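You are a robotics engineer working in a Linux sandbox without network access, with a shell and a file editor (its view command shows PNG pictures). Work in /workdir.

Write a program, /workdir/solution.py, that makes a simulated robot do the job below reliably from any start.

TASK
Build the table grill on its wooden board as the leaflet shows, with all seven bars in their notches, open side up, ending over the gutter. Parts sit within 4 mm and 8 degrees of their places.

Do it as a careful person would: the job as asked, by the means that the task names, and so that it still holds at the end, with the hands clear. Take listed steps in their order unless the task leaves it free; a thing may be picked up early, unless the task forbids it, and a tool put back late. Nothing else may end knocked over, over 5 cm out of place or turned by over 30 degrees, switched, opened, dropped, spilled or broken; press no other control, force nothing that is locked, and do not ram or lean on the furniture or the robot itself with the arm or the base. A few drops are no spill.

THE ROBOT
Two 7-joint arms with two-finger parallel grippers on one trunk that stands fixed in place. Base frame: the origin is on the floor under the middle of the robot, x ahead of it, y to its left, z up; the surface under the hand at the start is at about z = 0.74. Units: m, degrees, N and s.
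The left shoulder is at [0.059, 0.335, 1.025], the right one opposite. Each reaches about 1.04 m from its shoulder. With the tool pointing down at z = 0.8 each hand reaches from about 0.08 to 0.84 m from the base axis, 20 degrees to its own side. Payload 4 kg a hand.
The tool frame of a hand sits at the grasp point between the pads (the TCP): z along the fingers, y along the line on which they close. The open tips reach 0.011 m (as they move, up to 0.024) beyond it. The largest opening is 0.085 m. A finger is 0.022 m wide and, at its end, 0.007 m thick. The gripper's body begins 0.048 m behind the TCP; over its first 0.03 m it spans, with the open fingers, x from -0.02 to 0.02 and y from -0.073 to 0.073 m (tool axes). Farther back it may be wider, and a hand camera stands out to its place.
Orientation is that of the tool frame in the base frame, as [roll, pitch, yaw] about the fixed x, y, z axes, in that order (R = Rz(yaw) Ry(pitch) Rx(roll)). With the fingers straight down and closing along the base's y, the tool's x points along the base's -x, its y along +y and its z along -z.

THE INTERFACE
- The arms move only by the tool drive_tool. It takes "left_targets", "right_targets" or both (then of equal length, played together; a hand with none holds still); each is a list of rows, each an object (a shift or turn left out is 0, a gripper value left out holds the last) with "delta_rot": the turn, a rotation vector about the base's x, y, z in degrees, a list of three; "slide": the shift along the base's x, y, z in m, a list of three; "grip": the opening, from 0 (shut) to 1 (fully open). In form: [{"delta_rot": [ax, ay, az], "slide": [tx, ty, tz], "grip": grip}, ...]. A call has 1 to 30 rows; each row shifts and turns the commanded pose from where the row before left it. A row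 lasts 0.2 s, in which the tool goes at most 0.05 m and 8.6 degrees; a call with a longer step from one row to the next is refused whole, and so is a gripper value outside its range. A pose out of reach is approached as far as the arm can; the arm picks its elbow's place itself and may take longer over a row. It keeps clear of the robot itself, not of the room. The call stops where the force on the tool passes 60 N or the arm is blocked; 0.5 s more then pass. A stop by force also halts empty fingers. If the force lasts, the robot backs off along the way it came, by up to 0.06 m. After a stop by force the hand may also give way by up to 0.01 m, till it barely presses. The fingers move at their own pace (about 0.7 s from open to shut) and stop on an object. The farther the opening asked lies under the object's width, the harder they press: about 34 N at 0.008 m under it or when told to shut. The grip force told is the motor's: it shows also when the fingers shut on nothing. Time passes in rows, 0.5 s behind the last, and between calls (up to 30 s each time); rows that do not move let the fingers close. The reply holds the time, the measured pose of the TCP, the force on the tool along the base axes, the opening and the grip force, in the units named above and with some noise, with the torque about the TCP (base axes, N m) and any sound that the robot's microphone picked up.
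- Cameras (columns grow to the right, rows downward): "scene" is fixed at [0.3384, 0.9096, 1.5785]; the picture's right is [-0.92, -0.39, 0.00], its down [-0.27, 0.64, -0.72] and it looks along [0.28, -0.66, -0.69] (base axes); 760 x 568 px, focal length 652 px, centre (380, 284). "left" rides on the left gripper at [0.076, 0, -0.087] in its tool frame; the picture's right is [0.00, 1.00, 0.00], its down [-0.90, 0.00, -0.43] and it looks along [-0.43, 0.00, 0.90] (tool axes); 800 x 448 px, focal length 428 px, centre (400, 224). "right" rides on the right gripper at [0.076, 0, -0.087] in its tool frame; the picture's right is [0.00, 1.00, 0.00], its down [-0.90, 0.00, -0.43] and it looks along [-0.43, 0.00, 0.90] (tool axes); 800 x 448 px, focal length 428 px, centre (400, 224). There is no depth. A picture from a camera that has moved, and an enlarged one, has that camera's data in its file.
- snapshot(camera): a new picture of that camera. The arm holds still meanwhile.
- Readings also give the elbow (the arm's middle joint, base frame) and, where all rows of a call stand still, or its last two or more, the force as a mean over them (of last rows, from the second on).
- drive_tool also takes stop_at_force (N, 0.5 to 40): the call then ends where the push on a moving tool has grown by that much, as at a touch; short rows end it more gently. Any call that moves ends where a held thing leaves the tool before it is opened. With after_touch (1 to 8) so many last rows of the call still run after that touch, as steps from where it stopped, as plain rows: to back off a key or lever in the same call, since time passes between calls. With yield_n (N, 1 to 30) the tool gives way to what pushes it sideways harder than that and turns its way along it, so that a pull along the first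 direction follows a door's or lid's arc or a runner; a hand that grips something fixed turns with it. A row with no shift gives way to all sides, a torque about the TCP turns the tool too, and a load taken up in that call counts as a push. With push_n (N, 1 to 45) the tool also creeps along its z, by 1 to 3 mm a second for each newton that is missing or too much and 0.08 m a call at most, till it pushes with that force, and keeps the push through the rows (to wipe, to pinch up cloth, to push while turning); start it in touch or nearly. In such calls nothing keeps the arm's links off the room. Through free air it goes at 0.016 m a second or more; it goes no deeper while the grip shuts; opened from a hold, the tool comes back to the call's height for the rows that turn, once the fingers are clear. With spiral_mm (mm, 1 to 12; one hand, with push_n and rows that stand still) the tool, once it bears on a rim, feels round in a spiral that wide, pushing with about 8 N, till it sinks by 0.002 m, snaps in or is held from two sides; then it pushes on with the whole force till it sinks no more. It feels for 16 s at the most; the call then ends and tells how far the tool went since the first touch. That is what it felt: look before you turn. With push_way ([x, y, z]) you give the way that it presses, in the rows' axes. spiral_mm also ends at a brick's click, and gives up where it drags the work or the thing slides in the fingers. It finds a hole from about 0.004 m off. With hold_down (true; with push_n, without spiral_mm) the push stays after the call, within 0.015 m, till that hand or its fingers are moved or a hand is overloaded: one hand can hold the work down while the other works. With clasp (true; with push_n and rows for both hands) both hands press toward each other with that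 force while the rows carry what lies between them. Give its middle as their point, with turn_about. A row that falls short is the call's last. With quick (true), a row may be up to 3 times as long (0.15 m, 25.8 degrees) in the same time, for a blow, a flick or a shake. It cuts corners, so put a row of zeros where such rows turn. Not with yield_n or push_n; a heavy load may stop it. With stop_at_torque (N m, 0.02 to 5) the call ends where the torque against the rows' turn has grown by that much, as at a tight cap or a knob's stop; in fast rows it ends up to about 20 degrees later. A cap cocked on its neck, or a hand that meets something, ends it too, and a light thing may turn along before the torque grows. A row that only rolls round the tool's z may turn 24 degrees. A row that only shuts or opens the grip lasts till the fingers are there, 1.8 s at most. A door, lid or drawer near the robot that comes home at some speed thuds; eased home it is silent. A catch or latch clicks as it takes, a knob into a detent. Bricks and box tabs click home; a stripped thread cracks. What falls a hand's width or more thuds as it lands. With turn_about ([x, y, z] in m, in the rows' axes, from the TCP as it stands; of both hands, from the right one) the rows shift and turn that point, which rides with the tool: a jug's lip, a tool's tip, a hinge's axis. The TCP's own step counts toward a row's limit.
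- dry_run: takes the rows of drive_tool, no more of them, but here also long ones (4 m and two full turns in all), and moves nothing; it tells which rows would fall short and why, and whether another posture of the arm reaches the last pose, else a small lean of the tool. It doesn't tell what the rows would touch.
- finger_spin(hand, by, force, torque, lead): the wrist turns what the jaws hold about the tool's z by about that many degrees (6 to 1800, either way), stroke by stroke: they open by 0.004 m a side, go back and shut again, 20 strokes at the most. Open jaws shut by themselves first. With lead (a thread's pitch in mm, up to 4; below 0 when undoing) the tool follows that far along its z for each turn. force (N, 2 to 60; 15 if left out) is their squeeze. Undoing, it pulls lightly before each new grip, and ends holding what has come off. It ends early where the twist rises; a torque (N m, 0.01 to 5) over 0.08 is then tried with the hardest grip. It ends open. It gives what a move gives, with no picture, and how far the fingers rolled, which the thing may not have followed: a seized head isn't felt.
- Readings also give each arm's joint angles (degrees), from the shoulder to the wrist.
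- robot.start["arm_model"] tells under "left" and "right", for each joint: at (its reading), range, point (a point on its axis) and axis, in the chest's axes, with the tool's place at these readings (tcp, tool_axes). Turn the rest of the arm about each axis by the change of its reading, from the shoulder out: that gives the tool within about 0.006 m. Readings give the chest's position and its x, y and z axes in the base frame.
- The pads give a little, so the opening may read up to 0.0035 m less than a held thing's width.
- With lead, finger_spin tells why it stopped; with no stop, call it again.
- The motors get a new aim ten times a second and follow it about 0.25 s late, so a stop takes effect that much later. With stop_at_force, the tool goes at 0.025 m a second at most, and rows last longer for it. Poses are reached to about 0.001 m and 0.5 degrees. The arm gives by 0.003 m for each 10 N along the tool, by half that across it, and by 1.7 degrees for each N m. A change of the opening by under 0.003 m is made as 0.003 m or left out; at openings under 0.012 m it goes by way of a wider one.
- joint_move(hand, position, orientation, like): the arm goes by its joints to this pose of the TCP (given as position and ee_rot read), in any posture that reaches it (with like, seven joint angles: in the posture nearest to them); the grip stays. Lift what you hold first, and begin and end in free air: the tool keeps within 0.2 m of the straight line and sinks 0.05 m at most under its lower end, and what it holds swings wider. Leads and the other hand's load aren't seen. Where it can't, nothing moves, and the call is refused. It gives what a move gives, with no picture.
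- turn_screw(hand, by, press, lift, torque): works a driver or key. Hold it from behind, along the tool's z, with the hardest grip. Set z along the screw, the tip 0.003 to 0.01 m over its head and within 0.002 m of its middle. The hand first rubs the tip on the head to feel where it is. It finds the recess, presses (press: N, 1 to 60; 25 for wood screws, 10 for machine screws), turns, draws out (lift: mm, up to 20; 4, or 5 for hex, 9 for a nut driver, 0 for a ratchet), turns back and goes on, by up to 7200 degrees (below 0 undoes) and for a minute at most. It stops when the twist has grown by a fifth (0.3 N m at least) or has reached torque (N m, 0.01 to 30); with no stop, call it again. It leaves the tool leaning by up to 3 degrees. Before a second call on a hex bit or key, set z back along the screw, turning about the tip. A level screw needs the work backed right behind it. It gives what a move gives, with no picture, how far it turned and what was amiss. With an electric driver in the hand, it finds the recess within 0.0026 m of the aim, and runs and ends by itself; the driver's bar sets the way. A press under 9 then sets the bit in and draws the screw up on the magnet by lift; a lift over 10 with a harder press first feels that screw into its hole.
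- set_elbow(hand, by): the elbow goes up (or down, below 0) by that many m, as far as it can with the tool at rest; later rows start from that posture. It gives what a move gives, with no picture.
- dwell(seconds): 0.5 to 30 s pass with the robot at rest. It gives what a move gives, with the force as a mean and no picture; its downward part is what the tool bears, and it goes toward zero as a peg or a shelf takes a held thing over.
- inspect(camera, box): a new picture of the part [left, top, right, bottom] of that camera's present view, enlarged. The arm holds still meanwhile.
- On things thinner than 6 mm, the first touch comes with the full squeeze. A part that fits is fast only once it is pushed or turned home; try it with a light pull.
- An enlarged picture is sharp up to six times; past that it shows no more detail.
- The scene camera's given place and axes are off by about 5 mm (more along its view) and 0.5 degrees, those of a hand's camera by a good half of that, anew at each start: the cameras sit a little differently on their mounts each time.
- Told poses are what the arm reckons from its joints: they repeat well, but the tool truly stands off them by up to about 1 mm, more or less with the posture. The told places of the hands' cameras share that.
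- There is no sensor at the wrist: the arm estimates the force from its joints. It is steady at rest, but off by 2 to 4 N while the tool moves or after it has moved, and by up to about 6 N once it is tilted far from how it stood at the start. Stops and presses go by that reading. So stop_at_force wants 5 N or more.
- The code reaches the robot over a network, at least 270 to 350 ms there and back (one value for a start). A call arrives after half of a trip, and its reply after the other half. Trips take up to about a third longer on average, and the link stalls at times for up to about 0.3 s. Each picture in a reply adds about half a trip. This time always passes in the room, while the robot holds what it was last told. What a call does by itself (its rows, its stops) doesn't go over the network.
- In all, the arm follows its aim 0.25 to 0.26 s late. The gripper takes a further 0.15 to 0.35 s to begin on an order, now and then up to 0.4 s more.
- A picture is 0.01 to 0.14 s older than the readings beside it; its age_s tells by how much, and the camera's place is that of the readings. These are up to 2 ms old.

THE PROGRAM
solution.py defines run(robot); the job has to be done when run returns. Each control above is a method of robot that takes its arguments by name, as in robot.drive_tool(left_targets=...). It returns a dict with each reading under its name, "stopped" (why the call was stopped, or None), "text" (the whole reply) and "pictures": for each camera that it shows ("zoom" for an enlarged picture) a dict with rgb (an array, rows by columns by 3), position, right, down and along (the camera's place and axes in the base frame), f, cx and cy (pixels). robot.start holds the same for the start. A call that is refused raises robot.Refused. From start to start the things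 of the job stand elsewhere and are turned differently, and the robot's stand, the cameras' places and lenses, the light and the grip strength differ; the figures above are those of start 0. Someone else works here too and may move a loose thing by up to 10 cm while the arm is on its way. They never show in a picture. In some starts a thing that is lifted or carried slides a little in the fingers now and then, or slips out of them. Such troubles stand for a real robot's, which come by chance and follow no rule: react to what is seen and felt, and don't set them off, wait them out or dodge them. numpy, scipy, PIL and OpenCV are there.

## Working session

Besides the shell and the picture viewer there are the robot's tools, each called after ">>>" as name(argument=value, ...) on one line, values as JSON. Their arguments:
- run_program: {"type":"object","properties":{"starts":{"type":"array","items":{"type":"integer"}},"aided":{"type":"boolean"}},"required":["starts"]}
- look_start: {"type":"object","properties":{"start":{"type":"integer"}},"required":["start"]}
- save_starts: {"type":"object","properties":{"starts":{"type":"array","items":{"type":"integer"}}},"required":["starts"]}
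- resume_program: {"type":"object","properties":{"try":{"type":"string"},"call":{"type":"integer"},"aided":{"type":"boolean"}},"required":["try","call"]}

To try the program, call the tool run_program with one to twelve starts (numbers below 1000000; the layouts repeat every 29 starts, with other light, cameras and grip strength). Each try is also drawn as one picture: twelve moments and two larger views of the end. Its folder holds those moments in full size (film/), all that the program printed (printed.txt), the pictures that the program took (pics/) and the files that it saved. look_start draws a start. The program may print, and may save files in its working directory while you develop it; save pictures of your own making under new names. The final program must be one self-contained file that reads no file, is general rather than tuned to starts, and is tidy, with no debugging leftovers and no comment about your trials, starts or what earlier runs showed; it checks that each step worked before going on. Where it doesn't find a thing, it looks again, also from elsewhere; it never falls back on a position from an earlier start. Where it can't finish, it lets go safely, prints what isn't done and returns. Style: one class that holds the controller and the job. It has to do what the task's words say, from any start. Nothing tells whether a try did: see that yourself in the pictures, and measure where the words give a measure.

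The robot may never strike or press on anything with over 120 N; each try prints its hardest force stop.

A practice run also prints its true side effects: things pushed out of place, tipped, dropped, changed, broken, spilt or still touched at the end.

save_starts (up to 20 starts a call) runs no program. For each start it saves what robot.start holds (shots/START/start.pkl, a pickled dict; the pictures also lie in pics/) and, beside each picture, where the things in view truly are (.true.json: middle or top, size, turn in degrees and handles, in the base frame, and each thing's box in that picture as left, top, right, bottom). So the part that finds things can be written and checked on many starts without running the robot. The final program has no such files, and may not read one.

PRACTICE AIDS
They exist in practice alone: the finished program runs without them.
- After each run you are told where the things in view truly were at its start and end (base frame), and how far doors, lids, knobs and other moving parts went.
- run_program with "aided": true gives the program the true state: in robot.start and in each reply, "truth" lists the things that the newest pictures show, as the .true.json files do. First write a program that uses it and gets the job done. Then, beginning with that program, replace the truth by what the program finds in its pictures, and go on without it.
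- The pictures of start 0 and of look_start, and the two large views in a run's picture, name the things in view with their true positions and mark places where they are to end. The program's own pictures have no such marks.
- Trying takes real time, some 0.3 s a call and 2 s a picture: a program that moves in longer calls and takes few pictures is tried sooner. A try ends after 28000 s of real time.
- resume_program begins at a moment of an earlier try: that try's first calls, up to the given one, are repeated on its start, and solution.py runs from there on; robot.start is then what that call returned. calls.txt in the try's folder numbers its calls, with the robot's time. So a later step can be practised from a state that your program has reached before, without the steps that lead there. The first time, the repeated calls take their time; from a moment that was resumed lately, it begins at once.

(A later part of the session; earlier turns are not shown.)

```bash
cd /workdir && cat src/p0_head.py src/p1_shapes.py src/p2_vision.py
```

```text
"""Builds the table grill: legs, fire pan, ember pan, gutter, rails and bars, in the leaflet's order.

Every part is known by its shape. The hand cameras find the parts by colour and fit the shapes to
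the pictures' edges, on the table, in the hand and in their seats. Poses are 4 x 4 matrices in the
base frame (m); shapes are given in mm.
"""
import itertools
from functools import lru_cache
from types import SimpleNamespace

import cv2
import numpy as np
from scipy.spatial import ConvexHull
from scipy.spatial.transform import Rotation

MM = 0.001
DEG = np.pi / 180
TABLE = 0.74
UP = np.array([0.0, 0.0, 1.0])
HANDS = ("left", "right")
RANDOM = np.random.default_rng(0)


# ---------------------------------------------------------------- poses

def frame(position=(0, 0, 0), axes=np.eye(3)):
    pose = np.eye(4)
    pose[:3, :3], pose[:3, 3] = axes, position
    return pose


def shift(x=0.0, y=0.0, z=0.0):
    return frame((x, y, z))


def turn(axes, degrees):
    return frame(axes=Rotation.from_euler(axes, degrees, degrees=True).as_matrix())


def twist(x):
    """The pose of a shift x[:3] and a rotation vector x[3:]."""
    return frame(x[:3], cv2.Rodrigues(np.asarray(x[3:6], float))[0])


def inverse(pose):
    return frame(-pose[:3, 3] @ pose[:3, :3], pose[:3, :3].T)


def carry(pose, points):
    return np.asarray(points) @ pose[:3, :3].T + pose[:3, 3]


def unit(vector):
    vector = np.asarray(vector, float)
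    return vector / np.maximum(np.linalg.norm(vector, axis=-1, keepdims=True), 1e-12)


def heading(pose):
    return np.degrees(np.arctan2(pose[1, 0], pose[0, 0]))


def rotation_between(a, b):
    """The rotation vector (degrees, base axes) that turns pose a into pose b."""
    return Rotation.from_matrix(b[:3, :3] @ a[:3, :3].T).as_rotvec(degrees=True)


def spread(x=0.0, y=0.0, z=0.0, roll=0.0, pitch=0.0, yaw=0.0):
    """Standard deviations of a pose, from mm and degrees."""
    return np.array([x * MM, y * MM, z * MM, roll * DEG, pitch * DEG, yaw * DEG])


LEVEL, ON_SIDE, UPSIDE_DOWN, LYING = np.eye(4), turn("x", 90), turn("x", 180), turn("y", 90)


# ---------------------------------------------------------------- shapes

def box(x0, x1, y0, y1, z0, z1):
    return np.array(list(itertools.product((x0, x1), (y0, y1), (z0, z1))), float)


def prism(outline, axis, low, high):
    return np.array([np.insert(np.array(point, float), axis, end) for point in outline for end in (low, high)])


def ring(radius, z, x=0.0, y=0.0, count=24):
    angles = np.arange(count) * 2 * np.pi / count
    return np.c_[x + radius * np.cos(angles), y + radius * np.sin(angles), np.full(count, z)]


def lathe(*profile):
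    return np.vstack([ring(radius, z) for radius, z in profile])


def mirrored(pieces, axis):
    return pieces + [piece * np.where(np.arange(3) == axis, -1, 1) for piece in pieces]


def tray(length, width, height, wall, radius):
    """An open box with a rounded rim: its four walls, and its floor and round corners."""
    arc = np.linspace(0, np.pi, 9)
    section = np.vstack([[(-wall, 0), (-0.8, 0), (0, 0.8)],
                         np.c_[wall / 2 * (np.cos(arc) - 1), height + wall / 2 * (np.sin(arc) - 1)]])
    x, y = length / 2 - radius, width / 2 - radius
    corner = np.vstack([np.c_[(x, y) + np.outer(section[:, 0] + radius, (np.cos(a), np.sin(a))), section[:, 1]]
                        for a in arc[:5:2]])
    walls = mirrored([prism(section + (width / 2, 0), 0, -x, x)], 1) + mirrored([prism(section + (length / 2, 0), 1, -y, y)], 0)
    floor = box(wall - length / 2, length / 2 - wall, wall - width / 2, width / 2 - wall, 0, wall)
    return walls, mirrored(mirrored([corner], 0), 1) + [floor]


def faces_and_edges(corners):
    """The planes of a convex piece, and its edges as (start, end, the two faces' normals)."""
    hull = ConvexHull(corners)
    planes = hull.equations
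    edges = []
    for i, neighbours in enumerate(hull.neighbors):
        for j in neighbours[neighbours > i]:
            if planes[i, :3] @ planes[j, :3] < 0.9999:
                a, b = corners[np.intersect1d(hull.simplices[i], hull.simplices[j])]
                edges.append((a, b, planes[[i, j], :3]))
    return planes[np.unique(planes.round(5) + 0.0, axis=0, return_index=True)[1]], edges


def depth_outside(planes, points):
    """How far points lie outside the nearest of some convex pieces (below 0 inside)."""
    flat = np.reshape(points, (-1, 3)).T
    return np.min([(piece[:, :3] @ flat + piece[:, 3:]).max(0) for piece in planes], axis=0).reshape(np.shape(points)[:-1])


def make_shape(pieces, marks=(), pitch=1.5, fillers=()):
    """A shape with points along its edges, from convex pieces, outlines drawn on it (anticlockwise) and
    convex fillers, whose edges don't show."""
    hulls = [faces_and_edges(piece * MM) for piece in pieces]
    pieces = list(pieces) + list(fillers)
    planes = [faces_and_edges(piece * MM)[0] for piece in pieces]
    lines = [(a * MM, b * MM, np.tile(unit(np.cross(mark[1] - mark[0], mark[2] - mark[1])), (2, 1)))
             for mark in marks for a, b in zip(mark, np.roll(mark, 1, 0))]
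    points, tangents, normals = [], [], []
    for a, b, pair in [edge for hull in hulls for edge in hull[1]] + lines:
        count = max(1, round(np.linalg.norm(b - a) / (pitch * MM)))
        points.append(a + np.outer((np.arange(count) + 0.5) / count, b - a))
        tangents.append(np.tile(unit(b - a), (count, 1)))
        normals.append(np.tile(pair, (count, 1, 1)))
    edges = np.repeat(np.arange(len(points)), list(map(len, points)))
    points, tangents, normals = map(np.concatenate, (points, tangents, normals))
    outward = unit(normals.sum(1))
    across = np.cross(tangents, outward)
    angles = (np.arange(24) + 0.37) * np.pi / 12
    probes = points[:, None] + 0.3 * MM * (np.cos(angles)[:, None] * outward[:, None]
                                          + np.sin(angles)[:, None] * across[:, None])
    free = (depth_outside(planes, probes) > 0).sum(1)
    bend = np.einsum("ij,ij->i", normals[:, 0], normals[:, 1])
    drawn, rounded = bend > 0.99999, (bend > 0.9) & (bend <= 0.99999)
    keep = drawn | np.where(rounded, free >= 11, (free > 3) & (np.abs(free - 12) > 1))
    corners = np.vstack(pieces) * MM
    inner = RANDOM.uniform(corners.min(0), corners.max(0), (10000, 3))
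    inner = inner[depth_outside(planes, inner) < 0]
    return SimpleNamespace(inner=inner, probes=np.vstack([points[keep][::2], inner[:40]]),
                           planes=planes, pieces=[piece * MM for piece in pieces],
                           hull=corners[ConvexHull(corners).vertices], low=corners.min(0), high=corners.max(0),
                           points=points[keep], edges=edges[keep], tangents=tangents[keep], normals=normals[keep],
                           outward=outward[keep], rounded=rounded[keep], drawn=drawn[keep],
                           hollow=((free < 12) & ~rounded)[keep])


HOLES = [(x, y) for x in (-105, 105) for y in (-60, 60)]
NOTCHES = [33 * k for k in range(-3, 4)]


def board_shape():
    return make_shape([box(-135, 135, -90, 90, 0, 24)], [ring(5.4, 24, x, y) for x, y in HOLES], 2.0)


def leg_shape():
    pin = lathe((5, 20), (5, 30.8), (3.8, 32))
    return make_shape([lathe((8.5, -20), (9.5, -19), (9.5, 19), (8.5, 20))] + mirrored([pin], 2))


def pan_shape():
    """The fire pan: its back wall lies towards +y, the gutter's hooks towards -y."""
    outer = [(77.5, 38), (50.6, 38), (50.6, 45.5), (52.5, 50), (77.5, 50)]
    inner = [(-45.4, 38), (45.4, 38), (45.4, 45.5), (43.5, 50), (-43.5, 50), (-45.4, 45.5)]
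    side = mirrored([prism(outer, 0, 122.5, 125)], 1) + [
        prism(inner, 0, 122.5, 125), box(122.5, 125, -77.5, 77.5, 0, 38), box(87, 90, -30, 30, 3, 8),
        box(70, 86.3, -109.2, -80, 24.3, 26.7), box(70, 86.3, -111.8, -109.2, 24.3, 37.5), box(114.2, 116.6, -99.8, -80, 24, 38)]
    pieces = [box(-122.5, 122.5, -77.5, 77.5, 0, 3), box(-125, 125, 77.5, 80, 0, 79.6), box(-125, 125, -80, -77.5, 0, 50)]
    return make_shape(pieces + mirrored(side, 0) + mirrored([box(-60, 60, 44, 47, 3, 8)], 1),
                      [ring(6, 3, x, y) for x, y in HOLES], 2.0)


def ember_shape():
    stripes = [np.array([(x - 2, -26, 3), (x + 2, -26, 3), (x + 2, 26, 3), (x - 2, 26, 3)], float)
               for x in 16.5 * np.arange(-4, 5)]
    walls, fillers = tray(170, 84, 24, 3, 5)
    return make_shape(walls, stripes, 2.0, fillers)


def gutter_shape():
    walls, fillers = tray(222, 26, 20, 2.5, 4)
    return make_shape(walls, (), 1.5, fillers)


def tray_solid(length, width, height, wall):
    x, y = length / 2, width / 2
    return make_shape([box(-x, x, -y, y, 0, wall)] + mirrored([box(-x, x, y - wall, y, 0, height)], 1)
                      + mirrored([box(x - wall, x, -y, y, 0, height)], 0), pitch=2.0)


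def rail_shape():
    body = prism([(-118, 0), (118, 0), (121, 4), (121, 26), (-121, 26), (-121, 4)], 1, -2, 2)
    teeth = [prism([(x + 4.5, 26), (x + 28.5, 26), (x + 22.5, 35), (x + 10.5, 35)], 1, -2, 2) for x in NOTCHES[:-1]]
    end = [prism([(103.5, 26), (121, 26), (121, 35), (109.5, 35)], 1, -2, 2), box(121, 132, -2, 2, 8, 20)]
    return make_shape([body] + teeth + mirrored(end, 0), pitch=1.2)


def rack_shape(full):
    posts = [box(62, 78, -21, 21, 8, 24)] + mirrored([box(62, 78, 27, 41, 8, 24)], 1)
    rails = mirrored([piece / MM + (0, 24, 8) for piece in rail_shape().pieces], 1)
    return make_shape([box(-80, 80, -42, 42, 0, 8)] + mirrored(posts, 0) + rails * full, pitch=3.0)


def bar_shape():
    side = [prism([(4, 0), (8, 6), (6, 6.6), (3.2, 2)], 0, -82, 82),
            prism([(8, 6), (8, 16), (6, 16), (6, 6.6)], 0, -82, 82)]
    return make_shape([prism([(-4, 0), (4, 0), (3.2, 2), (-3.2, 2)], 0, -82, 82)] + mirrored(side, 1), pitch=1.2)


SHAPES = dict(board=board_shape(), leg=leg_shape(), pan=pan_shape(), ember=ember_shape(),
              gutter=gutter_shape(), rail=rail_shape(), bar=bar_shape(),
              rack=rack_shape(False), full_rack=rack_shape(True),
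              block=make_shape([box(-100, 100, -20, 20, 0, 20)], [ring(5.4, 20, x) for x in (-75, -25, 25, 75)], 2.0),
              leaflet=make_shape([prism([(0, 0), (0, 3), (152, 262), (152, 0)], 0, -215, 215)], pitch=4.0))
SOLIDS = dict(SHAPES, ember=tray_solid(170, 84, 24, 3), gutter=tray_solid(222, 26, 20, 2.5),
              bar=make_shape([SHAPES["bar"].hull / MM]),
              leg=make_shape([np.vstack([ring(radius, z * way, count=8) for way in (-1, 1)])
                              for radius, z in ((9.5, 20), (5, 32))]))


def middle_of(kind, pose):
    return carry(pose, (SHAPES[kind].low + SHAPES[kind].high) / 2)


def tip_reach(opening):
    """How far (mm) the fingertips lie beyond the TCP at this opening (mm)."""
    return np.sqrt(57.5 ** 2 - (opening / 2 - 5.7) ** 2) - 33


@lru_cache(None)
def gripper_shape(opening, whole=True):
    """The room that a hand (or only its fingers) takes at this opening (mm), in its tool frame."""
    y, tip = opening / 2, tip_reach(opening)
    knuckle = prism([(y + 2, tip - 6), (y + 10, tip - 6), (y + 13, tip - 10), (y + 31.5, tip - 48), (y + 2, tip - 48)],
                    0, -8, 8)
    swing = 0.8 * (1 - opening / 85) - 0.12
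    joint = np.array([30.6 + 31.7 * np.cos(swing), -83.6 + 31.7 * np.sin(swing)])
    links = prism([(y + 2, tip - 38), (y + 14, tip - 38), (y + 31.5, tip - 48), joint + (5, 5), joint + (7, -2), joint + (3, -7),
                   (36, -92), (8, -92), (8, -70)], 0, -14, 14)
    inner = prism([(y + 2, tip - 38), (y + 14, tip - 38), (y + 14, tip - 48), (24, -80), (8, -80), (8, -70)], 0, -20, 20)
    body = [box(-36, 36, -42, 42, -100, -70), box(-59, -30, -18, 18, -122, -82), box(36, 98, -24, 24, -116, -82),
            box(30, 78, -46, 46, -200, -134), np.vstack([ring(50, -100, count=8), ring(50, -350, count=8)])]
    return make_shape(mirrored([box(-11, 11, y, y + 8, tip - 37.5, tip), knuckle, links, inner], 1) + body * whole, pitch=4.0)


@lru_cache(None)
def pads_shape(opening):
    """The two finger pads as the hand's camera sees them, and what hides them in part."""
    y, tip = opening / 2 + 0.1, tip_reach(opening)
    outline = [(11, tip - 37.2)] + [(7 + 4 * np.cos(a), tip - 4 + 4 * np.sin(a)) for a in np.linspace(0, np.pi / 2, 5)]
    plate = prism(outline + [(-x, z) for x, z in outline], 1, y, y + 6.6)
    backs = [np.array([(11, a, tip - 37.2), (11, b, tip - 37.2), (11, b, tip - 4), (11, a, tip - 4)])
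             for a, b in ((y + 1.45, y + 6.6), (-y - 6.6, -y - 1.45))]
    cover = [box(-7, 7, y + 1.5, y + 13, tip - 50, tip - 6), box(-20, 20, y + 1, y + 32, tip - 60, tip - 38.5)]
    return make_shape(mirrored([plate], 1), backs, 1.0), make_shape(mirrored(cover, 1), pitch=9.0)


def gap(shape, pose, other, place, most=0.03):
    """About how far two shapes stand apart (below 0 where they overlap), but no more than most."""
    least = most
    for a, b, relative in ((shape, other, inverse(place) @ pose), (other, shape, inverse(pose) @ place)):
        hull = carry(relative, a.hull)
        if (hull.min(0) > b.high + least).any() or (hull.max(0) < b.low - least).any():
            return least
        points = carry(relative, a.probes)
        points = points[((points > b.low - most) & (points < b.high + most)).all(1)]
        if len(points):
            least = min(least, depth_outside(b.planes, points).min())
    return least

# ---------------------------------------------------------------- fitting shapes to pictures

BINS = 12


def make_view(picture, eye):
    """A picture with its camera's pose, its gradients and the distances to its edges, by direction."""
    smooth = cv2.GaussianBlur(picture["rgb"].astype(np.float32), (0, 0), 0.9)
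    gx, gy = (cv2.Sobel(smooth, cv2.CV_32F, *order, scale=0.125) for order in ((1, 0), (0, 1)))
    xx, yy, xy = (gx * gx).mean(2), (gy * gy).mean(2), (gx * gy).mean(2)
    size, angle = np.sqrt(np.hypot(xx - yy, 2 * xy)), 0.5 * np.arctan2(2 * xy, xx - yy)
    faint = np.maximum(0.02 * (cv2.GaussianBlur(smooth.mean(2), (0, 0), 3) + 25), 2.5 * np.median(size))
    scaled = np.minimum(100 * size / faint, 20000)
    dx, dy = ((scaled * part(angle)).astype(np.int16) for part in (np.cos, np.sin))
    distances = np.empty((2, BINS) + size.shape, np.uint8)
    for strong, (low, high) in enumerate(((90, 140), (220, 300))):
        edges = cv2.Canny(dx, dy, low, high, L2gradient=True) > 0
        for k in range(BINS):
            along = np.abs((angle / np.pi * BINS - k + BINS / 2) % BINS - BINS / 2) < 1.2
            distance = cv2.distanceTransform((~(edges & along)).astype(np.uint8), cv2.DIST_L2, 3)
            distances[strong, k] = np.minimum(distance * 4, 255)
    distances[..., [0, -1], :] = distances[..., [0, -1]] = 255
    return SimpleNamespace(rgb=picture["rgb"], eye=eye, f=picture["f"], gx=gx, gy=gy, faint=faint,
                           centre=np.array([picture["cx"], picture["cy"]]) - 0.5, distances=distances,
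                           size=np.array(size.shape[::-1]), blockers=[])


def project(view, points):
    """The pixels of points that are given in the camera's frame."""
    return view.centre + view.f * points[..., :2] / np.maximum(points[..., 2:], 0.01)


def sample(image, pixels, mode=cv2.INTER_LINEAR):
    pixels = pixels.astype(np.float32)
    return cv2.remap(image, pixels[..., 0], pixels[..., 1], mode, borderMode=cv2.BORDER_REPLICATE)


def hidden(points, shape, pose):
    """Which points (camera frame) lie behind the shape at this pose (camera frame)."""
    back = inverse(pose)
    eye = back[:3, 3]
    rays = points @ back[:3, :3].T
    covered = np.zeros(len(points), bool)
    with np.errstate(divide="ignore", invalid="ignore"):
        a, b = (shape.low - eye) / rays, (shape.high - eye) / rays
        near = np.flatnonzero(np.minimum(a, b).max(1).clip(0) <= np.maximum(a, b).min(1).clip(None, 1))
        for planes in shape.planes if len(near) else ():
            slope = rays[near] @ planes[:, :3].T + 1e-12
            meet = -(planes[:, :3] @ eye + planes[:, 3]) / slope
            covered[near] |= np.where(slope < 0, meet, 0).max(1) < np.where(slope > 0, meet, 1).min(1).clip(None, 1)
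    return covered


def visible_edges(view, shape, pose, blockers):
    """The shape's edge points that show in the view, their normals in the picture and their weights.

    The shape's pose is in the camera's frame; blockers are (shape, pose in the base frame).
    """
    points = carry(pose, shape.points)
    facing = np.einsum("ijk,ik->ij", shape.normals @ pose[:3, :3].T, unit(points)) < 0
    outline = (facing[:, 0] != facing[:, 1]) & ~shape.hollow
    pixels = project(view, points)
    index = np.flatnonzero((outline | (facing.any(1) & ~shape.rounded)) & (points[:, 2] > 0.03)
                           & ((pixels > 4) & (pixels < view.size - 5)).all(1))
    lifted = carry(pose, shape.points[index] + 0.4 * MM * shape.outward[index])
    covered = hidden(lifted, shape, pose)
    for other, place in list(blockers) + view.blockers:
        covered |= hidden(lifted, other, inverse(view.eye) @ place)
    index = index[~covered]
    along = project(view, points[index] + MM * shape.tangents[index] @ pose[:3, :3].T) - pixels[index]
    length = np.linalg.norm(along, axis=1) * points[index, 2] / (view.f * MM)
    weights = np.where(outline | shape.drawn, 1.0, np.where(shape.hollow, 0.25, 0.5))[index] * length.clip(0, 1)
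    return index, unit(along)[:, ::-1] * (1, -1), weights


def linearise(term, x, free):
    """A term's visible edge points at the parameters x: where they show and how they move with x."""
    view, shape, place, blockers = term
    pose = place(x)
    index, normals, weights = visible_edges(view, shape, pose, blockers)
    points = carry(pose, shape.points[index])
    pixels = project(view, points)
    steps = np.eye(len(x))[free] * 1e-4
    slopes = np.stack([project(view, carry(place(x + step), shape.points[index])) - pixels for step in steps], -1) / 1e-4
    bins = np.round(np.arctan2(normals[:, 1], normals[:, 0]) / np.pi * BINS).astype(int) % BINS
    scale = view.f * MM / points[:, 2]
    noise = np.hypot(0.5, 0.15 * scale)
    shared = np.bincount(shape.edges[index], weights)[shape.edges[index]] * (0.1 + 0.06 * scale ** 2)
    return SimpleNamespace(view=view, pixels=pixels, normals=normals, slopes=slopes, bins=bins, scale=scale, noise=noise,
                           weights=weights, trust=weights / (4 * noise ** 2 + shared),
                           across=np.einsum("ij,ijk->ik", normals, slopes))


def visible_lines(terms, x, free):
    return [edges for edges in (linearise(term, x, free) for term in terms) if len(edges.weights) >= 8]


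def votes(lines):
    """Each edge point's share in fixing each of the parameters."""
    pull = np.concatenate([(edges.across * (edges.weights / edges.scale)[:, None]) ** 2 for edges in lines]) + 1e-15
    return np.split(pull / pull.sum(0), np.cumsum([len(edges.weights) for edges in lines])[:-1])


def edge_match(edges, pixels, pick=slice(None), blur=0.0):
    """How well (0 to 1) each of the picked edge points meets a picture's edge, were it at these pixels."""
    width, height = edges.view.size
    spots = np.rint(pixels).astype(np.int32)
    flat = (edges.bins[pick] * height + spots[..., 1].clip(0, height - 1)) * width + spots[..., 0].clip(0, width - 1)
    blur = max(blur, 1.1, 0.35 * edges.scale.mean())
    table = np.exp(-0.5 * (np.arange(256) / (4 * blur)) ** 2).astype(np.float32)
    table[255] = 0
    return sum(share * table[level.ravel()[flat]] for share, level in zip((0.6, 0.4), edges.view.distances))


def coarse_search(lines, offset, sigma):
    """The step of the parameters that brings most edge points onto edges, by ever narrower random trials."""
    shares = [np.cumsum(share.mean(1)) for share in votes(lines)]
    picks = [np.searchsorted(share, np.arange(0.5, 400 * share[-1]) / 400) for share in shares]
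    sway = np.sqrt(np.mean(np.concatenate([(edges.slopes * sigma / edges.scale[:, None, None]) ** 2 for edges in lines]).sum(1), axis=0))
    width = np.linalg.norm(sway)
    steps = np.vstack([np.zeros(len(sigma)), RANDOM.normal(size=(1500, len(sigma))) * sigma - offset])
    while True:
        width *= 0.55
        score = -0.004 * (((steps + offset) / sigma) ** 2).sum(1)
        for edges, pick in zip(lines, picks):
            moved = edges.pixels[pick] + (steps @ edges.slopes[pick].reshape(-1, len(sigma)).T).reshape(len(steps), len(pick), 2)
            score += edge_match(edges, moved, pick, 0.4 * width * edges.scale.mean()).sum(1) / 400
        best = steps[np.argsort(-score)[:40]]
        if width <= 0.7:
            return best[0]
        jump = np.minimum(0.5 * width / (sway + 1e-9), 0.6) * sigma
        noise = RANDOM.normal(size=(600, len(sigma))) * (RANDOM.random((600, len(sigma))) < 0.6)
        steps = np.vstack([best, np.repeat(best, 15, 0) + noise * jump])


def edge_offsets(edges):
    """For each edge point the distances (pixels) to the edges across it, and how clear each of them is."""
    view = edges.view
    reach = np.arange(-7, 7.1, 0.5)
    line = edges.pixels[:, None] + reach[:, None] * edges.normals[:, None]
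    along = edges.normals[:, None, ::-1] * (1, -1)
    gx, gy = (sum(sample(image, line + k * along) for k in (-1.5, 0, 1.5)) / 3 for image in (view.gx, view.gy))
    nx, ny = edges.normals[:, 0, None, None], edges.normals[:, 1, None, None]
    across, lengthwise = (np.sqrt((part ** 2).mean(2)) for part in (gx * nx + gy * ny, gx * ny - gy * nx))
    before, here, after = across[:, :-2], across[:, 1:-1], across[:, 2:]
    peak = (here > before) & (here >= after) & (here > 2 * lengthwise[:, 1:-1])
    strength = (here / sample(view.faint, line[:, 1:-1])) ** 2
    offsets = reach[1:-1] + np.where(peak, 0.25 * (before - after) / np.minimum(before - 2 * here + after, -1e-9), 0)
    return offsets, peak * strength / (strength + 3)


def fit(terms, sigma, search=True, start=None):
    """The parameters (about 0, with these standard deviations) at which the shapes fit their pictures best.

    A term is (view, shape, function from the parameters to the shape's pose in the camera's frame, blockers).
    """
    free = np.flatnonzero(sigma)
    x, prior = np.zeros(len(sigma)) if start is None else start.copy(), sigma[free]
    for stage in ("coarse", "coarse", "fine", "fine")[0 if search else 2:]:
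        lines = visible_lines(terms, x, free)
        if not lines:
            break
        if stage == "coarse":
            x[free] += coarse_search(lines, x[free], prior)
            continue
        offsets, clear = map(np.concatenate, zip(*map(edge_offsets, lines)))
        slopes, noise, trust = map(np.concatenate, zip(*((edges.across, edges.noise, edges.trust) for edges in lines)))
        step = np.zeros(len(free))
        for slack in (2.0, 1.6, 1.3, 1.0, 1.0, 1.0):
            gaps = offsets - (slopes @ step)[:, None]
            belief = clear * np.exp(-0.5 * (gaps / (slack * noise[:, None])) ** 2)
            belief *= (trust / (belief.sum(1) + 0.15))[:, None]
            system = slopes.T * belief.sum(1) @ slopes + np.diag(prior ** -2)
            step = np.linalg.solve(system, slopes.T @ (belief * offsets).sum(1) - x[free] / prior ** 2)
        x[free] += step
    return x


def rate(terms, x, sigma):
    """The share of the terms' edges that meet edges of the pictures, and that share for the worst held parameter."""
    lines = visible_lines(terms, x, np.flatnonzero(sigma))
    if not lines:
        return 0.0, 0.0
    shares = sum(edge_match(edges, edges.pixels) @ share for edges, share in zip(lines, votes(lines)))
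    return shares.mean(), shares.min()


def fit_pose(views, shape, pose, sigma, blockers=(), pivot=None, search=True):
    """Fits a shape's pose; sigma holds along and about the axes of the frame pivot (else the shape's own)."""
    pivot = pose if pivot is None else pivot
    rest = inverse(pivot) @ pose
    terms = [(view, shape, lambda x, seen=inverse(view.eye) @ pivot: seen @ twist(x) @ rest, blockers)
             for view in views]
    x = fit(terms, sigma, search)
    quality, weakest = rate(terms, x, sigma)
    return SimpleNamespace(pose=pivot @ twist(x) @ rest, quality=quality, weakest=weakest, step=x)


def fit_on_grill(views, bases, shape, pose, sigmas, pivot, blockers, held, fresh):
    """Fits a part together with the errors of a near and a far view, which the grill's bases reveal.

    A held part rides with the first view, whose error is nearly known unless it is fresh. Of the ever wider
    sigmas, a wider one counts only if it fits clearly better. Gives the part's pose and the first view's error.
    """
    centres = [frame(pivot[:3, 3]), views[1].eye]

    def error(x, k):
        return centres[k] @ twist(x[6 + 6 * k:12 + 6 * k]) @ inverse(centres[k])

    def part(x):
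        return (error(x, 0) if held else LEVEL) @ pivot @ twist(x[:6]) @ inverse(pivot) @ pose

    def seen(x, k):
        return inverse(error(x, k) @ views[k].eye)

    errors = np.r_[np.zeros(6), spread(1.3, 1.3, 0.8, 0.25, 0.25, 0.3) * (1 if fresh else 0.3),
                   spread(1.5, 1.5, 1.5, 0.35, 0.35, 0.35), 1.5 * MM]
    near, far = (errors * (np.arange(19) // 6 == k) for k in (1, 2))
    grill = [[(view, base, lambda x, k=k, place=place: seen(x, k) @ place,
               [(shape, pose)] + [other for other in blockers if other[1] is not place]) for base, place in bases]
             for k, view in enumerate(views)]
    own = [(view, shape, lambda x, k=k: shift(z=k * x[18]) @ seen(x, k) @ part(x), blockers) for k, view in enumerate(views)]
    start, best = fit(grill[0] + own[1:] * held, near, fresh, fit(grill[1], far)), None
    sigmas = [np.r_[sigma, np.zeros(13)] for sigma in sigmas]
    for sigma in sigmas:
        x = fit(grill[0] + grill[1] + own, sigma + errors, False, fit(own, sigma, True, start))
        quality, weakest = rate(own, x, sigmas[0])
        if best is None or quality > best.quality + 0.2:
            best = SimpleNamespace(pose=part(x), quality=quality, weakest=weakest, step=x, error=error(x, 0),
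                                   far_error=error(x, 1), base_quality=rate(grill[1], x, far)[0])
    return best
```

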